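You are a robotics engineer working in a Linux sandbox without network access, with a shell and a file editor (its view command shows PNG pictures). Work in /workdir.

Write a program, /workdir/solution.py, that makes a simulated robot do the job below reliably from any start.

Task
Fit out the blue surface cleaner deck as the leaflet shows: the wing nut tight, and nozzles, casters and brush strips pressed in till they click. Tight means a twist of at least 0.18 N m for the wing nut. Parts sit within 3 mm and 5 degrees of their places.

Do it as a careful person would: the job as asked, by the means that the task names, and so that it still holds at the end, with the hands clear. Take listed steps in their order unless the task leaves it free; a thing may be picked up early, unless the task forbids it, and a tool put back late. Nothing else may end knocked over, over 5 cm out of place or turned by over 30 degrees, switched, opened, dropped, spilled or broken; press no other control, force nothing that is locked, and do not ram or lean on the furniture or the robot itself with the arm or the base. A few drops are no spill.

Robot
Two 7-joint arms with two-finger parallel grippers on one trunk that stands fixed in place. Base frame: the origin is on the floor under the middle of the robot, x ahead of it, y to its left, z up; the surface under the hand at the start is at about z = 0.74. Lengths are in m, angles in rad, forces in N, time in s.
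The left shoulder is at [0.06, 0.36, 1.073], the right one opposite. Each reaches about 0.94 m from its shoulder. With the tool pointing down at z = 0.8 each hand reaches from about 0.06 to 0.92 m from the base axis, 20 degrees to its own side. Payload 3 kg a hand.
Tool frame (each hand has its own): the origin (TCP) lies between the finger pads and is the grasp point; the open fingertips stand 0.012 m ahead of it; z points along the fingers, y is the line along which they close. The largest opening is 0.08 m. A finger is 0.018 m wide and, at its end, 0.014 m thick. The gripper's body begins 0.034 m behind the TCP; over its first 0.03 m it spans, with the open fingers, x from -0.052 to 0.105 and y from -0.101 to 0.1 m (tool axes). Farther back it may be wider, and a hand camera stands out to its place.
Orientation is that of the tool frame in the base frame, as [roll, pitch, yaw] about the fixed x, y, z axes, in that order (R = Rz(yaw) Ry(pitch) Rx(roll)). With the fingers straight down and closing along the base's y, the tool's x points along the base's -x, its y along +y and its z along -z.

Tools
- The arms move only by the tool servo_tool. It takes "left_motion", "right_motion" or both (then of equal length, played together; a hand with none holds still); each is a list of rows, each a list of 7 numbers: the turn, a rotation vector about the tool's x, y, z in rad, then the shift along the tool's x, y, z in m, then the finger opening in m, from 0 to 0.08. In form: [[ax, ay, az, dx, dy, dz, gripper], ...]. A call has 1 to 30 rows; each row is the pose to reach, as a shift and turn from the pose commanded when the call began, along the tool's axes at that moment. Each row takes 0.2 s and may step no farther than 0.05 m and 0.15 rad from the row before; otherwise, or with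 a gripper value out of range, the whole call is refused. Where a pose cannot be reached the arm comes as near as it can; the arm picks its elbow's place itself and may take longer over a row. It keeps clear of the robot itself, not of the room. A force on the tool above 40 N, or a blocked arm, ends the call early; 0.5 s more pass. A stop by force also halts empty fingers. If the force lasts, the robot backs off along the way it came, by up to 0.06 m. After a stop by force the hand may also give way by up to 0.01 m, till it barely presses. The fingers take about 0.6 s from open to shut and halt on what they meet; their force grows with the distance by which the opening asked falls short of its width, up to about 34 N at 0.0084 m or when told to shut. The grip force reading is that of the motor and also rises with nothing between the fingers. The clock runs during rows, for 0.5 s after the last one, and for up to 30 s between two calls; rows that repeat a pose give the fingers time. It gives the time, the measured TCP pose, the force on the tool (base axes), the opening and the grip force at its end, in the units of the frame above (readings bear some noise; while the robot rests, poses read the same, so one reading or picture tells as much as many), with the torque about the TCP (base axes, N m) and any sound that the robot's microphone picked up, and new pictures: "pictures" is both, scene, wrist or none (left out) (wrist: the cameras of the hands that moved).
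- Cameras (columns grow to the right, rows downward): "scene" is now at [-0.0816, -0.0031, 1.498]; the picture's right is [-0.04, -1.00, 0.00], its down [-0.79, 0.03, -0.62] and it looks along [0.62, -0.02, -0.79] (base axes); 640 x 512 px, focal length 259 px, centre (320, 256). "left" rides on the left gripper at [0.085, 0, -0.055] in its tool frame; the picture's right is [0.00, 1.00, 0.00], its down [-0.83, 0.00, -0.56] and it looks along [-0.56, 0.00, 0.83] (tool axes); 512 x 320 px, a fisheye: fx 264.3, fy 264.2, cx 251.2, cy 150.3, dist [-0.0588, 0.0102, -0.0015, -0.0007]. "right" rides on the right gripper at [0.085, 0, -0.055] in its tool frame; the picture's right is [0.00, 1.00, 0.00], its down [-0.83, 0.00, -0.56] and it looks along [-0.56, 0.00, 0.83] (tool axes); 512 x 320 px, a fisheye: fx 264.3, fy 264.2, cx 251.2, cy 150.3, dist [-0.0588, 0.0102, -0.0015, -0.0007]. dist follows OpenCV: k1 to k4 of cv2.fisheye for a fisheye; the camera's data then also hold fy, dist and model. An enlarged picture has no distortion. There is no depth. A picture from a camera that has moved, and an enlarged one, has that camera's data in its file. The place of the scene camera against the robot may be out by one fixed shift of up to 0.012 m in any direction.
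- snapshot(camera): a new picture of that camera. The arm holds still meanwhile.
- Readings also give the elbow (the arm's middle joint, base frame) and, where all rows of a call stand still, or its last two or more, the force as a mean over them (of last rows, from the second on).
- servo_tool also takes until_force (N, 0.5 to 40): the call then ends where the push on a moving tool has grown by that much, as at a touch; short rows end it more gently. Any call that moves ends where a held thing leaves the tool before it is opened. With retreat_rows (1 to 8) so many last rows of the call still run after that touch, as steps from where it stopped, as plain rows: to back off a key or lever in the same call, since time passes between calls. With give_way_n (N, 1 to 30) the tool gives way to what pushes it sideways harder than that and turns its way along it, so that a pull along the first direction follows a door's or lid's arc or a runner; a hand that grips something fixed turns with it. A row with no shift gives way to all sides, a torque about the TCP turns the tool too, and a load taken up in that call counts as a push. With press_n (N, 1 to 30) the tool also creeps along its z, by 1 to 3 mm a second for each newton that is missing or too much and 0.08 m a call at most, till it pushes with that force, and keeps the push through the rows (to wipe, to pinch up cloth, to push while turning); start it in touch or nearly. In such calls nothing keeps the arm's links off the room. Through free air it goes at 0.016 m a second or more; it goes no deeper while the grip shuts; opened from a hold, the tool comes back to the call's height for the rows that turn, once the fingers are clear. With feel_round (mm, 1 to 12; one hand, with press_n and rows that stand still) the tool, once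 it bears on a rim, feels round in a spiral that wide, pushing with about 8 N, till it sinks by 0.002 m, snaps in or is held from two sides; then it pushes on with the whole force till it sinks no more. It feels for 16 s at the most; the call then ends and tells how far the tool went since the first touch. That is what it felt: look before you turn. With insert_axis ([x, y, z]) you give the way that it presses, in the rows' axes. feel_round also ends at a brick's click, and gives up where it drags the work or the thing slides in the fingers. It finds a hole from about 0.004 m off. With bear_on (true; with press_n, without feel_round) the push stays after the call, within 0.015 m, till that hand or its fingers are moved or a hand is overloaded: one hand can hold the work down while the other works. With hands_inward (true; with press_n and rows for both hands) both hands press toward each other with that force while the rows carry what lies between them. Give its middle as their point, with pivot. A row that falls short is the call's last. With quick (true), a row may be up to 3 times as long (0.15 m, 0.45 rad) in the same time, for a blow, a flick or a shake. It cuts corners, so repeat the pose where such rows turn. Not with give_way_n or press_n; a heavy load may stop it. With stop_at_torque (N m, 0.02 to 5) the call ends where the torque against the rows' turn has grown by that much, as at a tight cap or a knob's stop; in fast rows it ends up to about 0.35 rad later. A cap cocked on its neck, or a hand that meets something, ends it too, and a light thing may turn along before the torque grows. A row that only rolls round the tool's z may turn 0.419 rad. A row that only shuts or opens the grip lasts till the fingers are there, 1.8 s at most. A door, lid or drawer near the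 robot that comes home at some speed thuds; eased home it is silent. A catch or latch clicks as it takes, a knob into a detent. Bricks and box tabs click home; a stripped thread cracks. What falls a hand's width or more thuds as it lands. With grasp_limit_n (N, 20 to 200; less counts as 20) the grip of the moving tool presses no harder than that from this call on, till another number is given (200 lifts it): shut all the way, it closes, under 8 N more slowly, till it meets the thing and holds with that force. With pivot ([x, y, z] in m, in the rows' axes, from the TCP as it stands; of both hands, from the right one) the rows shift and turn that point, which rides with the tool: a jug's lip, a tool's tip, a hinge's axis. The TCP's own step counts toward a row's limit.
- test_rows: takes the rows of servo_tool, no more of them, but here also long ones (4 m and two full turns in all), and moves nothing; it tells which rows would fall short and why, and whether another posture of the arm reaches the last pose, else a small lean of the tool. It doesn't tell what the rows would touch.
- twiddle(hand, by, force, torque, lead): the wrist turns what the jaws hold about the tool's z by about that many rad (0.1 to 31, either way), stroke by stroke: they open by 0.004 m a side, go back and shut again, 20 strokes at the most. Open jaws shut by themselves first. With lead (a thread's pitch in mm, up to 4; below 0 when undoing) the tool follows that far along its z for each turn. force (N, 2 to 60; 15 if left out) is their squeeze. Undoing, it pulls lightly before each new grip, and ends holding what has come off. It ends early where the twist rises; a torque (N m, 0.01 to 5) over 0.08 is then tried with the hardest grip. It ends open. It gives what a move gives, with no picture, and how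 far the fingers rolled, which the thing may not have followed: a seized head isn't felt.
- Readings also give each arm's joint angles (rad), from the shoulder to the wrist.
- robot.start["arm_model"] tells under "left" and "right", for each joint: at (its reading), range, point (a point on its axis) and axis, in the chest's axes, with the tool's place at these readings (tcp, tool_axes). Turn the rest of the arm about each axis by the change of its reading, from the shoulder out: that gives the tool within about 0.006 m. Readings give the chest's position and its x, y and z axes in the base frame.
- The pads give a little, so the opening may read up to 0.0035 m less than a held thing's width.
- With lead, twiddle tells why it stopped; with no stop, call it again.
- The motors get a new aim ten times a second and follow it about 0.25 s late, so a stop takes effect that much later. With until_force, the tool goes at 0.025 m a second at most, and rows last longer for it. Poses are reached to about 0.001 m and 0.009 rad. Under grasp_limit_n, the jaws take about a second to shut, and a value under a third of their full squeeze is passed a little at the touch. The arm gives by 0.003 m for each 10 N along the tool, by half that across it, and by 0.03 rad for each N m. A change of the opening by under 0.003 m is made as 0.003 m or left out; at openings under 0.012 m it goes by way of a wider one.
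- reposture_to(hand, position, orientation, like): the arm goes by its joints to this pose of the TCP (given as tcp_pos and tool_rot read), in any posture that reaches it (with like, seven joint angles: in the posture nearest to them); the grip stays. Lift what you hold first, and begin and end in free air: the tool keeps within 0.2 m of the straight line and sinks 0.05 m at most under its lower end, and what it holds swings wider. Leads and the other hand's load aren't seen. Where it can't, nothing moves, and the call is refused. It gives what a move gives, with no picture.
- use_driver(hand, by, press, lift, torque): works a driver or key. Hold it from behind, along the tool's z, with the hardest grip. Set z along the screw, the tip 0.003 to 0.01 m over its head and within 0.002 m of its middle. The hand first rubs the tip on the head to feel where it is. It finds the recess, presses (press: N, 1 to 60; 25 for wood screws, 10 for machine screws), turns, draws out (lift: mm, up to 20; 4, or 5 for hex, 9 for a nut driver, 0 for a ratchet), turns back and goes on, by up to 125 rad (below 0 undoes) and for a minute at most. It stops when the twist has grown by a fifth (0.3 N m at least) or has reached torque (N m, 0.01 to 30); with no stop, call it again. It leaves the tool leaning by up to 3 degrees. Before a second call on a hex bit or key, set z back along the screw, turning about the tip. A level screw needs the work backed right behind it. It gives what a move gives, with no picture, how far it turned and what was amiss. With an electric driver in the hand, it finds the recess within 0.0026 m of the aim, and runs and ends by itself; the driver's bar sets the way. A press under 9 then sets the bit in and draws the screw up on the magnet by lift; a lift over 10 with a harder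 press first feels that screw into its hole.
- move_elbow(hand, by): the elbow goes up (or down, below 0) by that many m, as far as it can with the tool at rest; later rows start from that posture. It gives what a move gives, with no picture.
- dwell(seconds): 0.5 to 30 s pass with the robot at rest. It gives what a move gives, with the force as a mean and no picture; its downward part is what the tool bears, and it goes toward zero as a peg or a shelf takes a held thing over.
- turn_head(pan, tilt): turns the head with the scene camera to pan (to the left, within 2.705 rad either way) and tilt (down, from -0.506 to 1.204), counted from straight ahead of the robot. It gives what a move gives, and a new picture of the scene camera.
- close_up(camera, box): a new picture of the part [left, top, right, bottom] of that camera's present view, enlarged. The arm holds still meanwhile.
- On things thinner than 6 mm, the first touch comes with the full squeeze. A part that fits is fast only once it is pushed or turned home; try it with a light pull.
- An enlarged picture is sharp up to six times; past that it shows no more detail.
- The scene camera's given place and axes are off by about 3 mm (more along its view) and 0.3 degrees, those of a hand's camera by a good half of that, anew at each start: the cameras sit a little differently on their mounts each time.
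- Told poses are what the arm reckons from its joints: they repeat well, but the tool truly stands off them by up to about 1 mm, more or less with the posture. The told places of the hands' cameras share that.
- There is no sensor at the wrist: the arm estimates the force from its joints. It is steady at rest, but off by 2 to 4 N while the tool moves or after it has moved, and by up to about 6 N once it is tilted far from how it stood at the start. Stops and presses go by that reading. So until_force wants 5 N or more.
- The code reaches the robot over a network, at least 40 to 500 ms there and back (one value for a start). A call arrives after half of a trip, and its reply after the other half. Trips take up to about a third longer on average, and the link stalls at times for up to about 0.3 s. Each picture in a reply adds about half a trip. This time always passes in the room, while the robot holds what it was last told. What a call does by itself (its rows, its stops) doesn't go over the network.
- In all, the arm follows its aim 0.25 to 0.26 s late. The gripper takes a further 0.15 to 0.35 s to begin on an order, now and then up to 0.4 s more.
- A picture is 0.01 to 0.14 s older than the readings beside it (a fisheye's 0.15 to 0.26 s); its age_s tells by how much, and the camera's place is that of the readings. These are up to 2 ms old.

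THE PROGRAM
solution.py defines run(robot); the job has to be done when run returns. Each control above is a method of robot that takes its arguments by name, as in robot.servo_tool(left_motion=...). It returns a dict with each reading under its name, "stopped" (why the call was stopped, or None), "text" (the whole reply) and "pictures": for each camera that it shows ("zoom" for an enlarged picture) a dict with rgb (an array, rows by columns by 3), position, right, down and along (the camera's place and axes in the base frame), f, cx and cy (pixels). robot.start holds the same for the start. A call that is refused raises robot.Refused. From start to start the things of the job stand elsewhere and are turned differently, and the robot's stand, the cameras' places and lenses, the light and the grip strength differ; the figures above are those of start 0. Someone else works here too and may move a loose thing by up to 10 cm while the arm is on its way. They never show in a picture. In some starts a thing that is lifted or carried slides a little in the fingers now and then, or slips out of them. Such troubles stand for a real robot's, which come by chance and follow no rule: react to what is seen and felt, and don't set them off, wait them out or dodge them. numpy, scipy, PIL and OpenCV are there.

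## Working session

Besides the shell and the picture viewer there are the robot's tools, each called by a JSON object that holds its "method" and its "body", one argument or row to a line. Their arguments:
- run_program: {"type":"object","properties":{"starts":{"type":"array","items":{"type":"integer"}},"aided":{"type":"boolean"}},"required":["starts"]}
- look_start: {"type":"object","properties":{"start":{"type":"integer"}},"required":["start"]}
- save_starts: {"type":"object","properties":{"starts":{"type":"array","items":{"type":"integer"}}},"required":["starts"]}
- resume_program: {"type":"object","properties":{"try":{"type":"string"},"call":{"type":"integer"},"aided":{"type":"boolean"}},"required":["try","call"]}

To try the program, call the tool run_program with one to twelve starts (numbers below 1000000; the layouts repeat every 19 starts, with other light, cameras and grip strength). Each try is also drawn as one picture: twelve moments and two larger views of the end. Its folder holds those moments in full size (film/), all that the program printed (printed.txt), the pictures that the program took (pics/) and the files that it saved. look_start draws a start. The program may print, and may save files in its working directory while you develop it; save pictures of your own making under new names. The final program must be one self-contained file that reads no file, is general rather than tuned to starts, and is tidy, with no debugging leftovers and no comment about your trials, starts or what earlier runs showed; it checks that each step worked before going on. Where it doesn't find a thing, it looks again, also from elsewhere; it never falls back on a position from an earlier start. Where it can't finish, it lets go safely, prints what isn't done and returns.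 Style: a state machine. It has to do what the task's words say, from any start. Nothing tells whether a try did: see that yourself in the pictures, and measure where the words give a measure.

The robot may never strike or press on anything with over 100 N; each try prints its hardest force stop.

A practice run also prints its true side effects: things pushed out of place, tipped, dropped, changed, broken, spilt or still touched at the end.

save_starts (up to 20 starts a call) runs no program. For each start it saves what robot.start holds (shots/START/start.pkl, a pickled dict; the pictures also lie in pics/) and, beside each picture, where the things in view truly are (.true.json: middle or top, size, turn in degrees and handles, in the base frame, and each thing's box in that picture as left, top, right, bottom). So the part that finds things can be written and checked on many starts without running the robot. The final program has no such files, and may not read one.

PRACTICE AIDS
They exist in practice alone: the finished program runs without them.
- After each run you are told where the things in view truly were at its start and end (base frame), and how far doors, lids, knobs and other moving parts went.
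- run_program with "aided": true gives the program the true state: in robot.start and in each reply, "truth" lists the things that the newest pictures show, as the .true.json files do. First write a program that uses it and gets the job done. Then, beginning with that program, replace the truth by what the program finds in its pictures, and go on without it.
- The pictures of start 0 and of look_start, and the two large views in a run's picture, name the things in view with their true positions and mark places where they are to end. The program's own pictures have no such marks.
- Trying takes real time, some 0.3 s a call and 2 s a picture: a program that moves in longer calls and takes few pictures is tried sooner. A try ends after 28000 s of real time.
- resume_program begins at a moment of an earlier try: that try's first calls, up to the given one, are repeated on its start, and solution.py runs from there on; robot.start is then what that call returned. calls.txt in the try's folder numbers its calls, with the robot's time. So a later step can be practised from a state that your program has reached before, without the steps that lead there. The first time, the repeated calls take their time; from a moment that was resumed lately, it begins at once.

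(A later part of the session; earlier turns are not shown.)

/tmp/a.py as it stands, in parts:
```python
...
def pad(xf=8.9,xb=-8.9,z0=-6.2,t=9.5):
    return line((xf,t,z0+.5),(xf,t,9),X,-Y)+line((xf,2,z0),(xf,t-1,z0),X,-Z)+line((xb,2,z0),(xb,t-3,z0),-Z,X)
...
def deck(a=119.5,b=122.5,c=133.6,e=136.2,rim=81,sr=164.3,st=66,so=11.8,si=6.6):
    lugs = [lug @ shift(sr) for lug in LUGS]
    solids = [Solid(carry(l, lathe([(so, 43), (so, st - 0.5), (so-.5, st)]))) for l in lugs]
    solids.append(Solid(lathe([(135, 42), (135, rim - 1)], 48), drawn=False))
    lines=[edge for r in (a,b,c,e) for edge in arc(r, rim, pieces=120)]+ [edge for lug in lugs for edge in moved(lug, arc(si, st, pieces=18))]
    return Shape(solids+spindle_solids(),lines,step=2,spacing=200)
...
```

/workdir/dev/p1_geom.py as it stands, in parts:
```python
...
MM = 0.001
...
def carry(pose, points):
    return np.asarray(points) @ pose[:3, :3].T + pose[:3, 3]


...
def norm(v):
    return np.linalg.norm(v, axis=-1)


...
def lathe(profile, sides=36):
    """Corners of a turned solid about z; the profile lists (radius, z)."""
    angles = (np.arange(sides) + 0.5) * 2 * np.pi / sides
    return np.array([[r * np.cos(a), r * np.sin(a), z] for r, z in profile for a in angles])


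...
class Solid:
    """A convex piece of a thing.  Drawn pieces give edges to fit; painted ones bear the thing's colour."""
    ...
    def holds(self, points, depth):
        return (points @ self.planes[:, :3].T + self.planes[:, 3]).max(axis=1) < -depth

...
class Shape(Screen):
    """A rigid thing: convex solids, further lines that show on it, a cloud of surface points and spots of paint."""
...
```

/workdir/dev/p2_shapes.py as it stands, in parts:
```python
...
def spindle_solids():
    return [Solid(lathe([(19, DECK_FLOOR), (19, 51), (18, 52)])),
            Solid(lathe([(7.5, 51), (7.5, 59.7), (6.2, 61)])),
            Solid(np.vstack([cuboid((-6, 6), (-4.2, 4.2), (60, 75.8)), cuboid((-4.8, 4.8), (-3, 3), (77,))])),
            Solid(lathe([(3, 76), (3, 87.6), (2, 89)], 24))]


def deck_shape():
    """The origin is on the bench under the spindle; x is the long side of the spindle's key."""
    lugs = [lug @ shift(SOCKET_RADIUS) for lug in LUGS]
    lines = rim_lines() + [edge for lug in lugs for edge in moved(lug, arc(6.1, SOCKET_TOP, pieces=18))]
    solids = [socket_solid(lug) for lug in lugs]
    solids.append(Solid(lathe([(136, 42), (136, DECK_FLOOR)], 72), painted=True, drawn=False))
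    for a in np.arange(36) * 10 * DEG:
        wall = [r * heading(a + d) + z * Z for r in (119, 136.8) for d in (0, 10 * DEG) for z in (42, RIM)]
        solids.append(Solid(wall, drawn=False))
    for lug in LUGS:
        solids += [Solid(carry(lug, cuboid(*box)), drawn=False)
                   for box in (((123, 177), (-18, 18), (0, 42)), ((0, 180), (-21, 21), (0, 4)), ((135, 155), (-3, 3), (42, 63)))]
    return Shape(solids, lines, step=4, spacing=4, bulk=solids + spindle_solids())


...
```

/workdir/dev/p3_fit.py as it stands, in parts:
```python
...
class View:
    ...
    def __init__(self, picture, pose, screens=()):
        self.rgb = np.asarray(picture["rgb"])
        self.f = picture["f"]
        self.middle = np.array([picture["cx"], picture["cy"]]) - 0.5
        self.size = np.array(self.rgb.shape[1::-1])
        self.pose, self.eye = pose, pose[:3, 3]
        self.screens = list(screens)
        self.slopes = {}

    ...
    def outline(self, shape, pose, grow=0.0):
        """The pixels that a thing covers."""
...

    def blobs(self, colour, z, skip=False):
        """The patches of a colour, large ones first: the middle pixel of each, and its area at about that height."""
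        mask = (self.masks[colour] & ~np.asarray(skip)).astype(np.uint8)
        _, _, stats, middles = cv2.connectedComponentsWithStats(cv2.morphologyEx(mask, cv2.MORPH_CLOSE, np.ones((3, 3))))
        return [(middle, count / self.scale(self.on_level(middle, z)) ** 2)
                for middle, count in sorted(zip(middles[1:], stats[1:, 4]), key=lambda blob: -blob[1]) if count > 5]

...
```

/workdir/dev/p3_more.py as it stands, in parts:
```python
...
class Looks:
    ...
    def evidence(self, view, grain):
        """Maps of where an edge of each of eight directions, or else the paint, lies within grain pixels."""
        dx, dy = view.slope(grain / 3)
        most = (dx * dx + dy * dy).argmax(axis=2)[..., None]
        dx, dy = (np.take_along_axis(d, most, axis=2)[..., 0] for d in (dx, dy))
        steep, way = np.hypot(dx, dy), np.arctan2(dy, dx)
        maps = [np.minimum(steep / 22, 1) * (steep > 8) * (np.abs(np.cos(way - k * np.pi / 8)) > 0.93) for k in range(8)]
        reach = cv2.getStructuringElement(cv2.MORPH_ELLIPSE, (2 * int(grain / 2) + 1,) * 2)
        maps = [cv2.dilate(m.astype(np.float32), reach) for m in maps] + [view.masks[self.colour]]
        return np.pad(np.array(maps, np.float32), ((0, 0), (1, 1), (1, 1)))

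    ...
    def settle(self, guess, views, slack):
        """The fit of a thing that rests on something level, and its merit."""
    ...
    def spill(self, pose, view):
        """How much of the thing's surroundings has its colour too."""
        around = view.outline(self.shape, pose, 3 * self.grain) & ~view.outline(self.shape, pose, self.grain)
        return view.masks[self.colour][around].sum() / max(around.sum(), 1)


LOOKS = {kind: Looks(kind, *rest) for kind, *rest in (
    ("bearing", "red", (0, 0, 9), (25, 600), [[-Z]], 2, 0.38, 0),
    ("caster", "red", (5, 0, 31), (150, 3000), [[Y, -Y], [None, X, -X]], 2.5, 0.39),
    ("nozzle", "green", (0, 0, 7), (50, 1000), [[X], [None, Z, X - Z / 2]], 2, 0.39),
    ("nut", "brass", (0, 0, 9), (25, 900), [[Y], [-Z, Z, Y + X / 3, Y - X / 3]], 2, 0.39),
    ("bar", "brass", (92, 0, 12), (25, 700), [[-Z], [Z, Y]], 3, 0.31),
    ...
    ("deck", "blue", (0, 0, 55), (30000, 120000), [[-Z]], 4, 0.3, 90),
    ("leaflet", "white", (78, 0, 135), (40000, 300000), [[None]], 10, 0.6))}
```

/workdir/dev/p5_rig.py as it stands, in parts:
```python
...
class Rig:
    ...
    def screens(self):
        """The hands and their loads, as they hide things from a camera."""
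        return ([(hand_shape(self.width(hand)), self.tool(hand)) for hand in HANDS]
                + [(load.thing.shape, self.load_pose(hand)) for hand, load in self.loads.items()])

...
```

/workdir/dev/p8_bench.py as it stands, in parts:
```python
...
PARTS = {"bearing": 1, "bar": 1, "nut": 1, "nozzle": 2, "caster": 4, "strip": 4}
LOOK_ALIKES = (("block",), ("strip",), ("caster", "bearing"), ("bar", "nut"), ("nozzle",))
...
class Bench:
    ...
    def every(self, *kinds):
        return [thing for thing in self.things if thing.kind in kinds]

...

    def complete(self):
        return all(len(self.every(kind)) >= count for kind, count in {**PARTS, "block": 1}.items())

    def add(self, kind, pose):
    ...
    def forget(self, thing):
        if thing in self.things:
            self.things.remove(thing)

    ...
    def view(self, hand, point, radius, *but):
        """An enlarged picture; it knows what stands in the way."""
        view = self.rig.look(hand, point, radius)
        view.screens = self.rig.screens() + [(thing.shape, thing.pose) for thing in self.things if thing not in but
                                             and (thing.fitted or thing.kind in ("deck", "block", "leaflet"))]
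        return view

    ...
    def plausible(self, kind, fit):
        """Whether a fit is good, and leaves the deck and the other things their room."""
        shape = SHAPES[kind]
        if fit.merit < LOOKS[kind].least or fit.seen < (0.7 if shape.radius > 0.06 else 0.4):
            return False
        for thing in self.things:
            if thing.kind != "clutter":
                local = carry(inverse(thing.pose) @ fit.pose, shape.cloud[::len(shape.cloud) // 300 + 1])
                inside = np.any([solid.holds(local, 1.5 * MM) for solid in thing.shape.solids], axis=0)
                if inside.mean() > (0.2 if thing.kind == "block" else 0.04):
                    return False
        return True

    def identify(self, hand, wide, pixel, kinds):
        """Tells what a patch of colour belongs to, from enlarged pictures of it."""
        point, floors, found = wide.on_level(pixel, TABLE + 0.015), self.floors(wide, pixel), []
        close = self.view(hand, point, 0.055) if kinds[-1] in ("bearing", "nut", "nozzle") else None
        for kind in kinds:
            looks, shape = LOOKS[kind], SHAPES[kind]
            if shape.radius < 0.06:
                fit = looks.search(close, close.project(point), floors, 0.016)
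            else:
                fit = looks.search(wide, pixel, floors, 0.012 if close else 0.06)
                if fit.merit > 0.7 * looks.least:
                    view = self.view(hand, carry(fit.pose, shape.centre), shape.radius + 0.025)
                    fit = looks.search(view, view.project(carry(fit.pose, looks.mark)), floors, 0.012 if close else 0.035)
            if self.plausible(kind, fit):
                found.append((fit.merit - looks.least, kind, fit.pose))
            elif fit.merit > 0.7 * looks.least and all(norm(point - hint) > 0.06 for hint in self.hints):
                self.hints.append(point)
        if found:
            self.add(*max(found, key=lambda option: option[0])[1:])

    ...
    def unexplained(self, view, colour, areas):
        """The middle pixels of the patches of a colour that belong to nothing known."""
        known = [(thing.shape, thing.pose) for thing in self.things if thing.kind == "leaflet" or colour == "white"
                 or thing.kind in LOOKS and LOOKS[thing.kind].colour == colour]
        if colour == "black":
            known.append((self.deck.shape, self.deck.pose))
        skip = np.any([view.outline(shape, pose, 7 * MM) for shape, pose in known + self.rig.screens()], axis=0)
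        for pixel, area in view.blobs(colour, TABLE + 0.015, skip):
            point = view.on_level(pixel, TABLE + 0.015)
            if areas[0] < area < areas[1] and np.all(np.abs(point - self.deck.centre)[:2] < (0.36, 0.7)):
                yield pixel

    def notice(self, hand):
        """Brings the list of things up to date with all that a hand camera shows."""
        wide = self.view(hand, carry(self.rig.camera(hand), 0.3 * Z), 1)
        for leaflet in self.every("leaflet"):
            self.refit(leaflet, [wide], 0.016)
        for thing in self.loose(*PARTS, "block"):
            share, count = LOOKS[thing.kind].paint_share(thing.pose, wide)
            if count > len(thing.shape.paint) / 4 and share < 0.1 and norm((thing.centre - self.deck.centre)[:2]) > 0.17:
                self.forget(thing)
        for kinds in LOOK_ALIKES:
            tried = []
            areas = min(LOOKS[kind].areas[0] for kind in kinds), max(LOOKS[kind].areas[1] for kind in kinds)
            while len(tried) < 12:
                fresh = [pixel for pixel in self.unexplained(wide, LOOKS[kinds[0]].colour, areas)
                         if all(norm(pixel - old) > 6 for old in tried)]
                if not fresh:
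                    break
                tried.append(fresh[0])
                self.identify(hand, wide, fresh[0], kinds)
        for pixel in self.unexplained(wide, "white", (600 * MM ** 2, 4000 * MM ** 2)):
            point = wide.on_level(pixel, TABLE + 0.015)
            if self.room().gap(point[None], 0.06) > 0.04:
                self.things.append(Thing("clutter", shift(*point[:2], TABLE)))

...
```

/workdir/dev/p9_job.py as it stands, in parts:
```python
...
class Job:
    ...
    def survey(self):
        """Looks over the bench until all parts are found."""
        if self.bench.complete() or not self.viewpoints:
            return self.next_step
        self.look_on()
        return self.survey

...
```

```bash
        things, self.aside = self.bench.loose(self.step.kind), True
        for find in (Planner.picks, Planner.tight_picks):
            options = [(pick, thing) for thing in things for pick in self.untried(find(self.planner(thing), thing.pose))]
            if options:
                self.visit, self.thing = min(options, key=lambda option: option[0].cost)
                return self.pick
        return self.give_up

    def pick(self):
        rig, bench, thing, visit, hand = self.rig, self.bench, self.thing, self.visit, self.visit.hand
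        self.pilot.travel(hand, visit.hover, visit.joints)
        if rig.opening[hand] < OPEN and bench.room().hand_room(visit.hover, OPEN) > 0:
            rig.stay(hand, opening=OPEN)
        view = bench.view(hand, thing.centre, min(thing.shape.radius, 0.1) + 0.02)
        fit = LOOKS[thing.kind].settle(thing.pose, [view], 6 * MM)
        if fit.score < 0.4 or LOOKS[thing.kind].paint_share(fit.pose, view)[0] < 0.2:
            bench.forget(thing)
            self.plan_search(thing.centre * [1, 1, 0] + TABLE * Z)
            self.look_on()
            raise Setback(f"the {thing.kind} is not where it was")
        thing.pose = fit.pose
        tool, room = thing.pose @ visit.grip.pose, bench.room(thing)
        tool[2, 3] = visit.tool[2, 3]
        if room.hand_room(tool, visit.opening, visit.grip.width) < -1.2 * MM:
            raise Setback(f"there is less room at the {thing.kind} than it seemed")
        self.failed.append(tool)
        rig.glide(hand, backed(tool, 0.05), backed(tool, 0.022), opening=visit.opening, rest=3)
        if rig.glide(hand, tool, until_force=10) > 2.5 * MM or not self.take(hand, thing, visit.grip):
            self.let_go(hand, visit.opening, HOVER)
            raise Setback(f"the fingers did not get hold of the {thing.kind}")
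        self.failed.pop()
        self.rests, tool = [thing.pose], rig.tool(hand)
        up = 0.024 if self.pilot.clearance(hand, room, raised(tool, 0.024)) > 0 else 0.002
        rig.glide(hand, raised(tool, up), raised(backed(tool, HOVER - up), up), step=0.015)
        if self.aside:
            return self.lay_down
        self.measure_load(hand)
        return self.route

    def route(self):
        """Decides what the hand that holds the part does with it."""
        load = self.rig.loads[self.hand]
        onward = self.planner(load.thing).onward(self.hand, load.grip)
        if isinstance(onward, Handover):
            self.handover = onward
            return self.hand_over
        self.visit = onward
        return self.seat if onward else self.lay_down

    def hand_over(self):
        rig, giver, taker = self.rig, self.handover.giver, self.handover.taker
        load = rig.loads[giver.hand]
        self.pilot.travel(giver.hand, giver.tool, giver.joints)
        if rig.opening[taker.hand] < OPEN:
            rig.stay(taker.hand, opening=OPEN)
        self.pilot.travel(taker.hand, taker.hover, taker.joints)
        if self.measure_load(giver.hand, HANDS) or Planner.between_hands(load.grip, taker.grip) < -3 * MM:
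            self.pilot.park(taker.hand)
            raise Setback(f"the {load.thing.kind} has slid in the fingers")
        shape, before = load.thing.shape, rig.load_pose(giver.hand)
        view = self.bench.view(taker.hand, carry(before, shape.centre), shape.radius + 0.012)
        load.thing.pose = Fit(shape, before, [view], [0.02] * 3 + [1.5 * MM] * 3, (3, 1.5, 0.7)).pose
        tool = load.thing.pose @ taker.grip.pose
        rig.glide(taker.hand, backed(tool, 0.03), opening=taker.opening, rest=3)
        if rig.glide(taker.hand, tool, until_force=10) > 2.5 * MM or not self.take(taker.hand, load.thing, taker.grip):
            self.let_go(taker.hand, taker.opening, 0.08)
            self.pilot.park(taker.hand)
            raise Setback(f"the {taker.hand} hand did not get hold of the {load.thing.kind}")
        self.let_go(giver.hand, giver.opening, 0.08)
        self.pilot.park(giver.hand)
        self.measure_load(taker.hand)
        return self.route

    def lay_down(self):
        """Puts the load on a free spot of the bench, if it can one from which it can be fitted."""
        rig, hand = self.rig, self.hand
        load = rig.loads[hand]
        planner, spots = self.planner(load.thing), self.bench.free_spots(hand, self.rests[0][:3, 3])
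        visits = list(itertools.islice(planner.layings(hand, load.grip, self.rests, spots), 12))
        if not visits:
            raise Setback(f"there is no room to lay the {load.thing.kind} down")
        good = (visit for visit in visits if load.thing.kind != self.step.kind
                or planner.best_pick(planner.picks(visit.part), 8)[0])
        visit = next(good, visits[0])
        self.pilot.travel(hand, visit.hover, visit.joints)
        rig.glide(hand, raised(visit.tool, 0.015))
        rig.glide(hand, raised(visit.tool, -0.001), until_force=6)
        self.let_go(hand, visit.opening, HOVER)
        self.bench.forget(load.thing)
        self.plan_search(load.thing.centre * [1, 1, 0] + TABLE * Z)
        self.look_on()
        self.setbacks += 1
        return self.choose

    def seat(self):
        rig, visit, hand = self.rig, self.visit, self.hand
        thing = rig.loads[hand].thing
        self.pilot.travel(hand, visit.hover, visit.joints)
        if self.measure_load(hand):
            raise Setback(f"the {thing.kind} has slid in the fingers")
        seat = self.sight_seat(hand, visit.part)
        if not self.insert(hand, seat):
            rig.glide(hand, raised(rig.tool(hand), self.step.entry + 0.015 - self.height_over(hand, seat)), until_force=15)
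            raise Setback(f"the {thing.kind} did not go home")
        if thing.kind == "nut":
            seat = raised(seat, self.height_over(hand, seat))
        self.let_go(hand, visit.opening)
        thing.pose, thing.fitted = seat, True
        if not self.sits(hand, thing):
            self.bench.forget(thing)
            self.plan_search(self.bench.deck.pose[:3, 3])
            self.look_on()
            raise Setback(f"the {thing.kind} does not show in its place")
        if thing.kind == "nut":
            return self.tighten
        self.step.thing = thing
        print(f"{thing.kind} fitted")
        return self.next_step

    def tighten(self):
        """Turns the wing nut down in half turns until the twist rises, and tries that twist once more."""
        rig, nut = self.rig, next(thing for thing in self.bench.every("nut") if thing.fitted)
        planner, options = self.planner(nut), []
        for hand, half in itertools.product(HANDS, symmetric_turns(180)):
            grip = half @ shift(z=0.0162) @ DOWN
            found = planner.posture(hand, [backed(nut.pose @ grip, HOVER), nut.pose @ grip])
            if found:
                moves = np.abs(found[1] - rig.joints(hand)).max()
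                options.append((found[0] + 0.2 * moves + 3 * (found[1][6] < -1.9), hand, grip, found[1]))
        if not options:
            return self.give_up
        _, hand, grip, joints = min(options, key=lambda option: option[0])
        self.pilot.travel(hand, backed(nut.pose @ grip, HOVER), joints)
        rig.stay(hand, opening=0.052)
        view = self.bench.view(hand, nut.centre, 0.035, nut)
        fits = [Fit(nut.shape, nut.pose @ turn(Z, k * np.pi / 6), [view], [0.005, 0.005, 0.2, 2 * MM, 2 * MM, 0.5 * MM],
                    (4, 2, 1, 0.6)) for k in range(-3, 3)]
        nut.pose = max(fits, key=lambda fit: fit.score).pose
        nut.pose = shift(*nut.pose[:3, 3]) @ turn(Z, yaw_of(nut.pose))
        rig.glide(hand, backed(nut.pose @ grip, 0.025))
        if rig.glide(hand, nut.pose @ grip, until_force=10) > 2.5 * MM:
            self.let_go(hand, 0.052)
            raise Setback("the fingers do not get round the wing nut")
        for _ in range(24):
            tight = self.stroke(hand, np.clip(rig.joints(hand)[6] + 2.4, 0.6, 4.4), 0.41, 0.5)
            if tight:
                rig.stay(hand, opening=0.022)
                tight = self.stroke(hand, 0.6, 0.08, 0.4)
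            nut.pose = rig.tool(hand) @ inverse(grip)
            if tight:
                break
            rig.play(hand, [rig.tool(hand) @ turn(Z, -k * np.pi / 8) for k in range(9)], 0.052)
        self.let_go(hand, 0.052)
        nut.pose = shift(*nut.pose[:2, 3], TABLE + self.step.seat[2, 3]) @ turn(Z, yaw_of(nut.pose))
        if not (tight and self.sits(hand, nut)):
            raise Setback("the wing nut is not down and tight")
        self.sits(hand, self.steps[1].thing)
        self.step.thing = nut
        print("nut fitted and tight")
        return self.next_step

    def recover(self):
        """Takes stock after a setback."""
        rig = self.rig
        for hand, load in list(rig.loads.items()):
            if rig.width(hand) < min(load.width / 2, 4 * MM):
                below = rig.load_pose(hand)[:3, 3] * [1, 1, 0] + TABLE * Z
                del rig.loads[hand]
                self.plan_search(below)
        if not self.step:
            return self.survey if self.steps else self.find_deck
        if self.step.kind == "nut" and any(nut.fitted for nut in self.bench.every("nut")):
            return self.tighten
        if not self.hand:
            return self.choose
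        if self.aside or self.setbacks % 4 == 0:
            return self.lay_down
        self.measure_load(self.hand)
        return self.route

    def final_check(self):
        """Looks at the whole deck once more."""
        deck = self.bench.deck.pose[:3, 3]
        hand = self.pilot.aim(deck, deck + 0.42 * Z)
        view = self.bench.view(hand, self.bench.deck.centre, 0.21)
        for step in self.steps[2:]:
            share, count = LOOKS[step.kind].paint_share(step.thing.pose, view)
            if count > 10 and share < 0.3:
                print(f"a {step.kind} no longer shows in its place")
        return self.finish

    def give_up(self):
        return self.finish

    def finish(self):
        missing = [step.kind for step in self.steps if not step.thing] if self.steps else list(PARTS)
        print("not done: " + ", ".join(missing) if missing else "all parts are fitted")
        self.setbacks = MOST_SETBACKS
        try:
            for hand in HANDS:
                self.pilot.park(hand)
        except (Setback, self.rig.robot.Refused) as trouble:
            print(trouble)


def run(robot):
    Job(robot).run()
E
python - <<'E'
def sub(f,a,b,n=1):
    s=open(f).read(); assert s.count(a)>=1,(f,a); open(f,'w').write(s.replace(a,b) if n==0 else s.replace(a,b,n))
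import os; os.chdir('/workdir/dev')
sub('p9_job.py','''        self.viewpoints = [(point, point + 0.33 * Z) for point in points]
''','''        self.viewpoints, self.hints_left = [(point, point + 0.33 * Z) for point in points], 4
''')
sub('p9_job.py','self.viewpoints, self.failed, self.rests = [], [], []','self.viewpoints, self.hints_left, self.failed, self.rests = [], 0, [], []')
sub('p8_bench.py','''    def unexplained(self''','''    def peer(self, hand, point, kind):
        """Looks for a part by its outline alone, for in deep shade its colour does not show."""
        view = self.view(hand, point, 0.1)
        fit = LOOKS[kind].search(view, view.project(point), [TABLE], 0.08)
        if self.plausible(kind, fit):
            self.add(kind, fit.pose)

    def unexplained(self''')
E
cat > log.py <<'E'


# ================================================================ development layer
import pickle,time,base64,zlib,sys,traceback
np.set_printoptions(precision=3,suppress=True,linewidth=200)
LOG=open('log.txt','w',buffering=1); N=dict(calls=0,pics=0,t0=time.time())
def log(*a): print('%4d %5.0f'%(N['calls'],time.time()-N['t0']),*a,file=LOG)
_print=print
def print(*a,**k):
    _print(*a,**k)
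    if 'file' not in k: log('##',*a)
def draw(view,items):
    im=view.rgb[:,:,::-1].copy()
    for k,(shape,pose) in enumerate(items):
        sh=shape.visible(carry(inverse(pose),view.eye)); P=carry(pose,shape.points[sh]); P=P[view.shows(P,shape)]
        for u,v in view.project(P): cv2.circle(im,(int(round(u*16)),int(round(v*16))),10,[(0,255,255),(255,0,255),(255,255,0)][k%3],-1,cv2.LINE_AA,4)
    return im
NAMES={id(s):k for k,s in SHAPES.items()}
FITS=[]; VIEWS=[]
def flush():
    for n,v in VIEWS:
        best={}
        for f,shape in FITS:
            if any(m.view is v for m in f.matches):
                q=getattr(f,'merit',f.score)
                if id(shape) not in best or q>best[id(shape)][0]: best[id(shape)]=(q,f,shape)
        B=sorted(best.values(),key=lambda b:-b[0])[:2]
        im=draw(v,[(b[2],b[1].pose) for b in B]); txt=' '.join('%s %.2f/%.2f/%.2f'%(NAMES.get(id(b[2])),b[0],b[1].score,b[1].seen) for b in B)
        cv2.putText(im,'%d %s'%(n,txt),(3,16),0,.55,(255,255,255),3); cv2.putText(im,'%d %s'%(n,txt),(3,16),0,.55,(0,0,0),1)
        cv2.imwrite('v%04d.jpg'%n,im); log('     view',n,txt,*[carry(b[1].pose,b[2].centre).round(4) for b in B[:1]])
        pickle.dump(dict(f=v.f,cx=v.middle[0]+.5,cy=v.middle[1]+.5,pose=v.pose,png=cv2.imencode('.png',v.rgb)[1],screens=[(NAMES.get(id(s)) or s.opening,p) for s,p in v.screens],fits=[(NAMES.get(id(b[2])),b[1].pose) for b in B]),open('v%04d.pkl'%n,'wb'))
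    FITS.clear(); VIEWS.clear()
def wrap(cls,name):
    def deco(g):
        f=getattr(cls,name); w=lambda *a,**k:g(f,*a,**k); w.__name__=name; setattr(cls,name,w)
    return deco
_hs=hand_shape
def hand_shape(o): s=_hs(o); s.opening=o; return s
@wrap(Fit,'__init__')
def _(f,s,shape,*a,**k): f(s,shape,*a,**k); FITS.append((s,shape))
@wrap(Bench,'view')
def _(f,s,*a): v=f(s,*a); VIEWS.append((N['calls'],v)); return v
@wrap(Bench,'head_view')
def _(f,s,*a): v=f(s,*a); VIEWS.append((N['calls'],v)); return v
@wrap(Bench,'add')
def _(f,s,k,p): t=f(s,k,p); log('   + ',k,t.centre,'yaw %.0f'%(yaw_of(p)/DEG),'z',p[2,:3].round(1)); return t
@wrap(Bench,'forget')
def _(f,s,t): log('   - ',t.kind,t.centre); f(s,t)
@wrap(Rig,'call')
def _(f,s,c,**k):
    if c!='close_up': flush()
    t=s.reading['clock']; N['calls']+=1
    try: return f(s,c,**k)
    except s.robot.Refused as e: log('     REFUSED',c,e); raise
    finally:
        r=s.reading
        if c not in('close_up','turn_head'):
            o={a:b for a,b in k.items() if 'motion' not in a and a not in('position','orientation','like','hand','insert_axis')}
            h=k.get('hand') or ('left' if 'left_motion' in k else 'right')
            extra=[l for l in r.get('text','').split('\n') if l and not l.startswith(('left','right','chest','head','clock','stops so','stopped in'))]
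            log('      ',c[:5],h[0],o or '','dt %.1f'%(r['clock']-t),np.array(r[h+'_tcp_pos']).round(4).tolist(),'F',r[h+'_ft_force'],'Tz',r[h+'_ft_torque'][2],'w',r[h+'_grip_width'],'j7',r[h+'_joint angles'][6],(r['stopped'] or '')[:95],*extra)
@wrap(Job,'height_over')
def _(f,s,h,seat):
    d=inverse(seat)@s.rig.load_pose(h); z=f(s,h,seat); log('     over %.1f'%(z/MM),(d[:2,3]/MM).round(1),(rotvec_of(d)/DEG).round(1)); return z
@wrap(Job,'measure_load')
def _(f,s,h,*a):
    A=s.rig.load_pose(h); T=inverse(s.rig.tool(h)); r=f(s,h,*a); B=s.rig.load_pose(h); c=s.rig.loads[h].thing.shape.centre
    log('     in hand',((carry(T@B,c)-carry(T@A,c))/MM).round(1),(rotvec_of(T@B@inverse(T@A))/DEG).round(1)); return r
@wrap(Job,'sight_seat')
def _(f,s,h,seat): r=f(s,h,seat); log('     seat moved',((r-seat)[:3,3]/MM).round(1)); return r
@wrap(Pilot,'aim')
def _(f,s,p,e): r=f(s,p,e); log('   aim',(p-s.bench.deck.pose[:3,3]).round(2),r); return r
class P(pickle.Pickler):
    def persistent_id(s,o):
        if isinstance(o,Shape): return NAMES[id(o)]
        if type(o).__name__=='Robot': return 'robot'
    def reducer_override(s,o):
        if type(o).__name__ in CLS and not isinstance(o,type): return (list,(),None,iter(['@obj',type(o).__name__,o.__dict__]))
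        return NotImplemented
CLS=('Job','Rig','Bench','Pilot','Thing','Load','Grip','Visit','Handover','Step','Arm','Shove')
def revive(o,seen):
    if id(o) in seen: return seen[id(o)]
    if isinstance(o,list) and o and isinstance(o[0],str) and o[0]=='@obj':
        r=seen[id(o)]=object.__new__(globals()[o[1]]); r.__dict__.update({k:revive(v,seen) for k,v in o[2].items()}); return r
    if isinstance(o,list): r=seen[id(o)]=[]; r.extend(revive(v,seen) for v in o); return r
    if isinstance(o,dict): r=seen[id(o)]={}; r.update({k:revive(v,seen) for k,v in o.items()}); return r
    return o
def thaw(data,robot):
    import io
    U=type('U',(pickle.Unpickler,),dict(persistent_load=lambda s,p:robot if p=='robot' else SHAPES[p]))
    return revive(U(io.BytesIO(data)).load(),{})
STATES='prepare find_deck survey next_step search choose make_room pick route hand_over lay_down seat tighten recover final_check give_up finish shove'.split()
def state_wrap(name):
    def g(f,s):
        flush(); v=s.visit; info=''
        if name in('pick','seat','shove'): info=(s.thing.kind,v.hand,'tilt %.0f'%(tilt_of(v.tool)/DEG),'cost %.1f'%v.cost,'at',v.tool[:3,3].round(3).tolist(),'spot',(v.grip.spot/MM).round().tolist(),'w %.0f'%(v.grip.width/MM),'aside' if s.aside else '')
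        if name=='hand_over': info=('cost %.1f'%s.handover.cost,'spot',(s.handover.taker.grip.spot/MM).round().tolist(),'w %.0f'%(s.handover.taker.grip.width/MM))
        log('==',name,*info)
        s.rig.reading={k:x for k,x in s.rig.reading.items() if k not in('pictures','truth')}
        s.rig.lenses={c:dict(p,rgb=np.zeros(p['rgb'].shape[:2]+(0,))) for c,p in s.rig.lenses.items()}
        P(open('s%04d_%s.pkl'%(N['calls'],name),'wb')).dump(s)
        if name in STOP: return None
        try: return f(s)
        finally: flush()
    if hasattr(Job,name): wrap(Job,name)(g)
for name in STATES: state_wrap(name)
STOP=(); RESUME=None
def run(robot):
    if RESUME:
        N['calls'],name,data=RESUME; job=thaw(zlib.decompress(base64.b64decode(data)),robot); job.run(getattr(job,name))
    else: job=Job(robot); job.run()
    log('end clock',job.rig.reading['clock'])
E
cat > ../build.py <<'E'
"""build.py            -> clean solution; build.py log [stop=state] [resume=path/sNNNN_state.pkl] [file.py]"""
import glob,sys,os,zlib,base64
text=''.join(open(p).read() for p in sorted(glob.glob('/workdir/dev/p[0-9]*.py')))
for a in sys.argv[1:]:
    if a=='log': text+=open('/workdir/dev/log.py').read()
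    elif a.startswith('stop='): text+='\nSTOP=%r\n'%(tuple(a[5:].split(',')),)
    elif a.startswith('resume='):
        b=os.path.basename(a[7:]); text+='\nRESUME=%r\n'%((int(b[1:5]),b[6:-4],base64.b64encode(zlib.compress(open(a[7:],'rb').read())).decode()),)
    else: text+=open('/workdir/dev/'+a).read()
compile(text,'solution.py','exec'); open('/workdir/solution.py','w').write(text)
E
cd ..; python build.py log stop=next_step; python -c "
import runpy,time; t=time.time(); import os; os.chdir('/tmp'); runpy.run_path('/workdir/solution.py'); print(time.time()-t)"; python -m pyflakes solution.py 2>&1 | head
```

```text
1.844853401184082
python3.13: No module named pyflakes
```

{"method": "run_program", "body": {
  "starts": [0,3]
}}

```text
start 0: the program ran to its end; ended at 179 s after 85 calls; force stops 0; side effects: none; picture: runs/027_start0/film.png
truly, at the start (base frame, m): ball bearing middle [0.351, -0.113, 0.744], turned 126.0 degrees; spray bar middle [0.569, -0.439, 0.749], turned 0.0 degrees; wing nut middle [0.401, -0.32, 0.747], turned -104.0 degrees; cleaner nozzle middle [0.668, -0.521, 0.75], turned 29.0 degrees; cleaner nozzle middle [0.345, -0.249, 0.75], turned 151.0 degrees; stem caster middle [0.699, -0.168, 0.753], turned 82.0 degrees; stem caster middle [0.401, -0.412, 0.753], turned -102.0 degrees; stem caster middle [0.564, -0.251, 0.753], turned -111.0 degrees; stem caster middle [0.536, -0.506, 0.753], turned -33.0 degrees; brush strip middle [0.415, 0.113, 0.758], turned -3.0 degrees; brush strip middle [0.514, 0.182, 0.758], turned -3.0 degrees; brush strip middle [0.51, 0.238, 0.758], turned 0.0 degrees; brush strip middle [0.526, 0.368, 0.758], turned -3.0 degrees; cleaner deck middle [0.515, -0.07, 0.79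], turned -90.0 degrees; parts block middle [0.545, -0.325, 0.751], turned -90.0 degrees
truly, at the end (base frame, m): ball bearing middle [0.351, -0.113, 0.744], turned 126.0 degrees; spray bar middle [0.569, -0.439, 0.749], turned 0.0 degrees; wing nut middle [0.401, -0.32, 0.747], turned -104.0 degrees; cleaner nozzle middle [0.668, -0.521, 0.75], turned 29.0 degrees; cleaner nozzle middle [0.345, -0.249, 0.75], turned 151.0 degrees; stem caster middle [0.699, -0.168, 0.753], turned 82.0 degrees; stem caster middle [0.401, -0.412, 0.753], turned -102.0 degrees; stem caster middle [0.564, -0.251, 0.753], turned -111.0 degrees; stem caster middle [0.536, -0.506, 0.753], turned -33.0 degrees; brush strip middle [0.415, 0.113, 0.758], turned -3.0 degrees; brush strip middle [0.514, 0.182, 0.758], turned -3.0 degrees; brush strip middle [0.51, 0.238, 0.758], turned 0.0 degrees; brush strip middle [0.526, 0.368, 0.758], turned -3.0 degrees; cleaner deck middle [0.515, -0.07, 0.79], turned -90.0 degrees; parts block middle [0.545, -0.325, 0.751], turned -90.0 degrees

start 3: the program ran to its end; ended at 125 s after 61 calls; force stops 0; side effects: none; picture: runs/027_start3/film.png
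truly, at the start (base frame, m): ball bearing middle [0.733, -0.293, 0.744], turned -24.0 degrees; spray bar middle [0.58, -0.495, 0.749], turned 0.0 degrees; wing nut middle [0.453, -0.435, 0.747], turned 105.0 degrees; cleaner nozzle middle [0.475, -0.378, 0.75], turned -148.0 degrees; cleaner nozzle middle [0.502, -0.449, 0.75], turned 41.0 degrees; stem caster middle [0.456, -0.296, 0.753], turned -1.0 degrees; stem caster middle [0.411, -0.316, 0.753], turned 157.0 degrees; stem caster middle [0.381, -0.425, 0.753], turned -135.0 degrees; stem caster middle [0.495, -0.558, 0.753], turned 154.0 degrees; brush strip middle [0.557, 0.061, 0.758], turned -4.0 degrees; brush strip middle [0.544, 0.131, 0.758], turned 1.0 degrees; brush strip middle [0.59, 0.203, 0.758], turned 6.0 degrees; brush strip middle [0.483, 0.307, 0.758], turned -163.0 degrees; parts block middle [0.595, -0.375, 0.751], turned -90.0 degrees; cleaner deck middle [0.565, -0.12, 0.79], turned -90.0 degrees; new piston middle [0.53, 0.415, 0.772], turned -90.0 degrees
truly, at the end (base frame, m): ball bearing middle [0.733, -0.293, 0.744], turned -24.0 degrees; spray bar middle [0.58, -0.495, 0.749], turned 0.0 degrees; wing nut middle [0.453, -0.435, 0.747], turned 105.0 degrees; cleaner nozzle middle [0.475, -0.378, 0.75], turned -148.0 degrees; cleaner nozzle middle [0.502, -0.449, 0.75], turned 41.0 degrees; stem caster middle [0.456, -0.296, 0.753], turned -1.0 degrees; stem caster middle [0.411, -0.316, 0.753], turned 157.0 degrees; stem caster middle [0.381, -0.425, 0.753], turned -135.0 degrees; stem caster middle [0.495, -0.558, 0.753], turned 154.0 degrees; brush strip middle [0.557, 0.061, 0.758], turned -4.0 degrees; brush strip middle [0.544, 0.131, 0.758], turned 1.0 degrees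; brush strip middle [0.59, 0.203, 0.758], turned 6.0 degrees; brush strip middle [0.483, 0.307, 0.758], turned -163.0 degrees; cleaner deck middle [0.565, -0.12, 0.79], turned -90.0 degrees; leaflet middle [0.878, -0.098, 0.873], turned -87.0 degrees; parts block middle [0.595, -0.375, 0.751], turned -90.0 degrees
```

```bash
cd /workdir/runs; grep -v "servo\|repos" 027_start0/log.txt | cut -c1-150; grep -c . 027_start3/log.txt; grep " + \| - \|##\|end" 027_start3/log.txt | cut -c1-120
```

```text
   0     0 == prepare
   4     4 == find_deck
  10    10    +  deck [ 0.511 -0.062  0.785] yaw -0 z [0. 0. 1.]
  11    12    +  leaflet [ 0.854 -0.009  0.873] yaw 5 z [-0.  0.  1.]
  12    14      view 10 deck 0.66/0.66/1.00 [ 0.511 -0.062  0.785]
  12    14      view 11 leaflet 0.76/0.76/1.00 [ 0.854 -0.009  0.873]
  12    14      view 12 leaflet 0.59/0.73/0.89 [0.812 0.643 0.873]
  14    16    aim [0. 0. 0.] right
  18    22    +  block [ 0.544 -0.324  0.751] yaw 90 z [0. 0. 1.]
  19    24    +  strip [0.413 0.115 0.758] yaw 88 z [-0.  0.  1.]
  22    40    +  caster [ 0.4   -0.412  0.752] yaw -101 z [-0.  1. -0.]
  23    43    +  caster [ 0.699 -0.168  0.752] yaw 80 z [-0.  1. -0.]
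  24    46    +  caster [ 0.564 -0.251  0.752] yaw -111 z [-0.  1. -0.]
  25    48    +  bearing [ 0.35  -0.113  0.744] yaw 1 z [0. 0. 1.]
  28    57    +  nut [ 0.4   -0.319  0.747] yaw 76 z [ 0. -1.  0.]
  29    59    +  nozzle [ 0.343 -0.248  0.751] yaw 175 z [-1. -0. -0.]
  29    59      view 15 deck 0.43/0.72/1.00 [ 0.514 -0.069  0.785]
  29    59      view 16 spindle 0.83/0.83/1.00 [ 0.514 -0.069  0.808]
  29    59      view 17 strip 0.97/0.97/0.87 block 0.75/0.75/0.92 [0.413 0.115 0.758]
  29    59      view 18 block 0.76/0.76/0.97 [ 0.544 -0.324  0.751]
  29    59      view 19 strip 0.92/0.92/0.87 [0.413 0.115 0.758]
  29    59      view 20 strip 0.96/0.96/0.65 [0.509 0.24  0.758]
  29    59      view 21 strip 0.94/0.94/0.65 [0.509 0.24  0.758]
  29    59      view 22 caster 0.50/0.50/1.00 bearing 0.19/0.19/1.00 [ 0.4   -0.412  0.752]
  29    59      view 23 caster 0.53/0.53/1.00 bearing 0.23/0.23/1.00 [ 0.699 -0.168  0.752]
  29    59      view 24 caster 0.65/0.65/0.93 bearing 0.19/0.19/0.88 [ 0.564 -0.251  0.752]
  29    59      view 25 bearing 0.75/0.75/0.60 caster 0.20/0.43/0.30 [ 0.35  -0.113  0.745]
  29    59      view 26 nut 0.36/0.38/1.00 [ 0.477 -0.438  0.748]
  29    59      view 27 bar 0.40/0.50/0.39 [ 0.568 -0.426  0.749]
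  29    59      view 28 nut 0.68/0.68/1.00 [ 0.401 -0.319  0.747]
  29    59      view 29 nozzle 0.68/0.74/1.00 [ 0.343 -0.248  0.751]
  29    59 == survey
  31    61    aim [-0.13 -0.3   0.  ] right
  36    85    +  caster [ 0.536 -0.507  0.753] yaw -32 z [-0.  1. -0.]
  38    89    +  bar [ 0.569 -0.439  0.749] yaw 0 z [ 0. -0.  1.]
  39    91    +  nozzle [ 0.668 -0.521  0.751] yaw 150 z [-1. -0.  0.]
  39    91      view 32 strip 0.71/0.76/0.91 bar 0.64/0.64/1.00 [ 0.21  -0.166  0.761]
  39    91      view 33 strip 0.57/0.64/0.98 [ 0.232 -0.195  0.761]
  39    91      view 34 strip 0.87/1.00/0.44 [ 0.543 -0.179  0.758]
  39    91      view 35 strip 0.48/0.59/0.59 [ 0.284 -0.235  0.761]
  39    91      view 36 caster 0.53/0.53/1.00 bearing 0.20/0.20/1.00 [ 0.536 -0.507  0.752]
  39    91      view 37 nut 0.29/0.31/1.00 [ 0.657 -0.438  0.75 ]
  39    91      view 38 bar 0.71/0.71/1.00 [ 0.569 -0.439  0.749]
  39    91      view 39 nozzle 0.62/0.64/1.00 [ 0.668 -0.521  0.751]
  39    91 == survey
  41    93    aim [ 0.17 -0.3   0.  ] right
  44   106      view 42 strip 0.75/0.76/0.49 leaflet 0.30/0.81/0.19 [ 0.641 -0.104  0.758]
  44   106      view 43 strip 0.55/0.56/0.48 [ 0.642 -0.103  0.758]
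  44   106      view 44 strip 0.50/0.50/0.70 [ 0.612 -0.158  0.758]
  44   106 == survey
  48   112    aim [-0.12  0.12  0.  ] left
  49   113    -  bearing [ 0.35  -0.113  0.744]
  50   119    +  strip [0.51  0.238 0.758] yaw 90 z [-0. -0.  1.]
  51   121    +  strip [0.525 0.368 0.758] yaw 87 z [-0.  0.  1.]
  52   123    +  strip [0.51  0.238 0.758] yaw 90 z [-0. -0.  1.]
  53   134      view 49 strip 0.95/0.95/1.00 leaflet 0.00/0.00/0.00 [0.51  0.238 0.758]
  53   134      view 50 strip 0.91/0.91/1.00 [0.51  0.238 0.758]
  53   134      view 51 strip 0.86/0.86/1.00 [0.525 0.368 0.758]
  53   134      view 52 strip 0.91/0.91/1.00 [0.51  0.238 0.758]
  53   134      view 53 strip 0.47/0.81/0.46 [ 0.499 -0.223  0.758]
  53   134 == survey
  55   136    aim [0.05 0.36 0.  ] left
  59   153    +  strip [0.514 0.18  0.758] yaw 87 z [ 0. -0.  1.]
  65   175      view 56 strip 0.96/0.96/1.00 leaflet 0.34/0.89/0.21 [0.514 0.18  0.758]
  65   175      view 57 strip 0.39/0.46/1.00 [0.794 0.474 0.761]
  65   175      view 58 strip 0.59/0.63/0.81 [0.575 0.631 0.761]
  65   175      view 59 strip 0.96/0.96/1.00 [0.514 0.18  0.758]
  65   175      view 60 strip 0.34/0.57/1.00 [0.284 0.117 0.761]
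  65   175      view 61 strip 0.28/0.30/0.54 [0.55  0.062 0.758]
  65   175      view 62 caster 0.21/0.21/1.00 bearing 0.14/0.14/1.00 [0.764 0.526 0.754]
  65   175      view 63 nut 0.30/0.30/1.00 [0.769 0.505 0.748]
  65   175      view 64 nut 0.28/0.28/1.00 [0.768 0.569 0.748]
  65   175      view 65 nut 0.20/0.20/1.00 [0.778 0.513 0.748]
  65   175 == survey
  67   178    aim [0.12 0.05 0.  ] left
  70   197      view 68 strip 0.87/0.95/0.45 leaflet 0.67/0.85/0.41 [ 0.636 -0.056  0.758]
  70   197      view 69 strip 0.92/0.92/0.64 [ 0.63  -0.341  0.761]
  70   197      view 70 strip 0.63/0.88/0.36 [ 0.64  -0.088  0.758]
  70   197 == survey
  74   203    aim [ 0.03 -0.42  0.  ] right
  77   225      view 75 strip 0.58/0.84/0.35 leaflet 0.00/0.00/0.00 [ 0.559 -0.174  0.758]
  77   225      view 76 strip 0.48/0.68/0.35 [ 0.564 -0.174  0.758]
  77   225      view 77 strip 0.42/0.59/1.00 [ 0.552 -0.376  0.761]
  77   225 == survey
  82   233    aim [-0.31 -0.09  0.01] left
  85   239    +  bearing [ 0.352 -0.114  0.745] yaw 7 z [ 0. -0.  1.]
  85   239      view 83 strip 0.85/0.85/0.62 block 0.25/0.33/0.84 [ 0.405 -0.078  0.758]
  85   239      view 84 strip 0.72/0.72/0.62 [ 0.404 -0.071  0.758]
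  85   239      view 85 bearing 0.80/0.80/1.00 caster 0.13/0.19/1.00 [ 0.352 -0.114  0.745]
  85   239 == survey
  85   239 == next_step
  85   239 end clock 176.8
91
  10    10    +  deck [ 0.57  -0.115  0.785] yaw -0 z [ 0. -0.  1.]
  11    12    +  leaflet [ 0.89  -0.092  0.873] yaw 3 z [-0. -0.  1.]
  12    14    +  leaflet [0.88  0.591 0.872] yaw -1 z [ 0. -0.  1.]
  18    22    +  block [ 0.596 -0.376  0.751] yaw 90 z [-0. -0.  1.]
  19    25    +  strip [0.557 0.061 0.758] yaw 87 z [ 0. -0.  1.]
  20    27    +  strip [0.543 0.131 0.758] yaw 91 z [-0.  0.  1.]
  23    46    +  caster [ 0.41  -0.318  0.752] yaw 157 z [-0.  1. -0.]
  24    49    +  caster [ 0.456 -0.297  0.752] yaw -2 z [-0.  1. -0.]
  25    51    +  caster [ 0.38  -0.428  0.752] yaw -134 z [-0.  1. -0.]
  26    54    +  bearing [ 0.734 -0.294  0.745] yaw -3 z [ 0. -0.  1.]
  28    60    +  nut [ 0.453 -0.437  0.747] yaw -76 z [-0. -1. -0.]
  31    66    +  nozzle [ 0.475 -0.38   0.751] yaw 123 z [-1.  0. -0.]
  32    68    +  nozzle [ 0.503 -0.452  0.751] yaw 43 z [-1.  0. -0.]
  37    92    +  caster [ 0.495 -0.559  0.752] yaw 153 z [-0.  1. -0.]
  39    96    +  bar [ 0.579 -0.495  0.749] yaw -180 z [ 0. -0.  1.]
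  42   100    -  bearing [ 0.734 -0.294  0.745]
  49   125    +  strip [0.591 0.203 0.758] yaw 95 z [0. 0. 1.]
  50   127    +  strip [0.483 0.306 0.758] yaw -73 z [0. 0. 1.]
  61   168    +  bearing [ 0.732 -0.296  0.745] yaw -1 z [-0.  0.  1.]
  61   168 end clock 116.1
```

```bash
cd /workdir/dev; cat > ed.py <<'E'
import os; os.chdir('/workdir/dev')
def sub(f,a,b,n=1):
    import glob; f=glob.glob(f+'*.py')[0] if not f.endswith('.py') else f
    s=open(f).read(); assert s.count(a)>=1,(f,a); assert n==0 or s.count(a)==1,('many',f,a); open(f,'w').write(s.replace(a,b))
E
python - <<'E'
from ed import *
sub('p2','''    return Shape(solids, lines, step=4, spacing=4, bulk=solids + spindle_solids())''','''    shade = Solid(lathe([(142, 0), (142, 0.5)]), drawn=False, hides=False)
    return Shape(solids + [shade], lines, step=4, spacing=4, bulk=solids + spindle_solids())''')
sub('p3_more','[[None]], 10, 0.6)','[[None]], 10, 0.5)')
sub('p3_more','''        return np.pad(np.array(maps, np.float32), ((0, 0), (1, 1), (1, 1)))''','''        return np.pad(np.array(maps, np.float32) * ~view.covered(self.shape), ((0, 0), (1, 1), (1, 1)))''')
sub('p3_more','''        around = view.outline(self.shape, pose, 3 * self.grain) & ~view.outline(self.shape, pose, self.grain)
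''','''        around = view.outline(self.shape, pose, 3 * self.grain) & ~view.outline(self.shape, pose, self.grain)
        around &= ~view.covered(self.shape)
''')
sub('p3_fit','''        self.screens = list(screens)
''','''        self.screens, self.known = list(screens), []
''')
sub('p3_fit','''    def blobs(self''','''    def covered(self, shape):
        """The pixels of the things of that shape which are known already."""
        return np.any([self.outline(shape, pose, 3 * MM) for other, pose in self.known if other is shape], axis=0)

    def blobs(self''')
sub('p8','''    def complete(self):
        return all(len(self.every(kind)) >= count for kind, count in {**PARTS, "block": 1}.items())
''','''    def lacks(self, *kinds):
        return any(len(self.every(kind)) < PARTS.get(kind, 1) for kind in kinds)
''')
sub('p9','if self.bench.complete() or not self.viewpoints:','if not (self.bench.lacks(*PARTS, "block") and self.viewpoints):')
sub('p8','''        if fit.merit < LOOKS[kind].least or fit.seen < (0.7 if shape.radius > 0.06 else 0.4):
            return False
''','''        if fit.merit < LOOKS[kind].least or fit.seen < (0.7 if shape.radius > 0.06 else 0.4):
            return False
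        if kind == "strip" and LOOKS[kind].spill(fit.pose, fit.matches[0].view) > 0.2:
            return False
''')
sub('p8','''solid.holds(local, 1.5 * MM) for''','''solid.holds(local, 1.5 * MM * (-1 if thing.kind == kind else 1)) for''')
sub('p8','''                if inside.mean() > (0.2 if thing.kind == "block" else 0.04):''','''                if inside.mean() > (0.2 if thing.kind in ("block", kind) else 0.04):''')
sub('p8','''                    view = self.view(hand, carry(fit.pose, shape.centre), shape.radius + 0.025)
''','''                    view = self.view(hand, carry(fit.pose, shape.centre), shape.radius + 0.025)
                    view.known = wide.known
''')
sub('p8','''        if colour == "black":
            known.append((self.deck.shape, self.deck.pose))
        skip = np.any([view.outline(shape, pose, 7 * MM) for shape, pose in known + self.rig.screens()], axis=0)
''','''        skip = np.any([view.outline(shape, pose, 7 * MM) for shape, pose in known + self.rig.screens()], axis=0)
        for thing in self.every("deck", "block") if colour == "black" else ():
            skip |= view.outline(thing.shape, thing.pose, 12 * MM)
''')
sub('p8','''            if areas[0] < area < areas[1] and np.all(np.abs(point - self.deck.centre)[:2] < (0.36, 0.7)):''','''            if areas[0] < area < areas[1] and np.all(np.abs(point - self.deck.centre - 0.05 * X)[:2] < (0.3, 0.6)):''')
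sub('p8','''            if count > len(thing.shape.paint) / 4 and share < 0.1 and norm((thing.centre - self.deck.centre)[:2]) > 0.17:
                self.forget(thing)
        for kinds in LOOK_ALIKES:
            tried = []
''','''            if count > len(thing.shape.paint) / 4 and share < 0.1:
                looks = LOOKS[thing.kind]
                fit = looks.settle(thing.pose, [self.view(hand, thing.centre, thing.shape.radius + 0.03)], 6 * MM)
                if fit.seen > 0.7 and fit.merit < 0.7 * looks.least:
                    self.forget(thing)
        for kinds in LOOK_ALIKES:
            tried = []
''')
sub('p8','''            while len(tried) < 12:
''','''            while len(tried) < 12 and self.lacks(*kinds):
                wide.known = [(thing.shape, thing.pose) for thing in self.things]
''')
sub('p8','''        for pixel in self.unexplained(wide, "white"''','''        for pixel in self.unexplained(wide, "white"''')
E
cd ..; python build.py log
```

```text
(no output)
```

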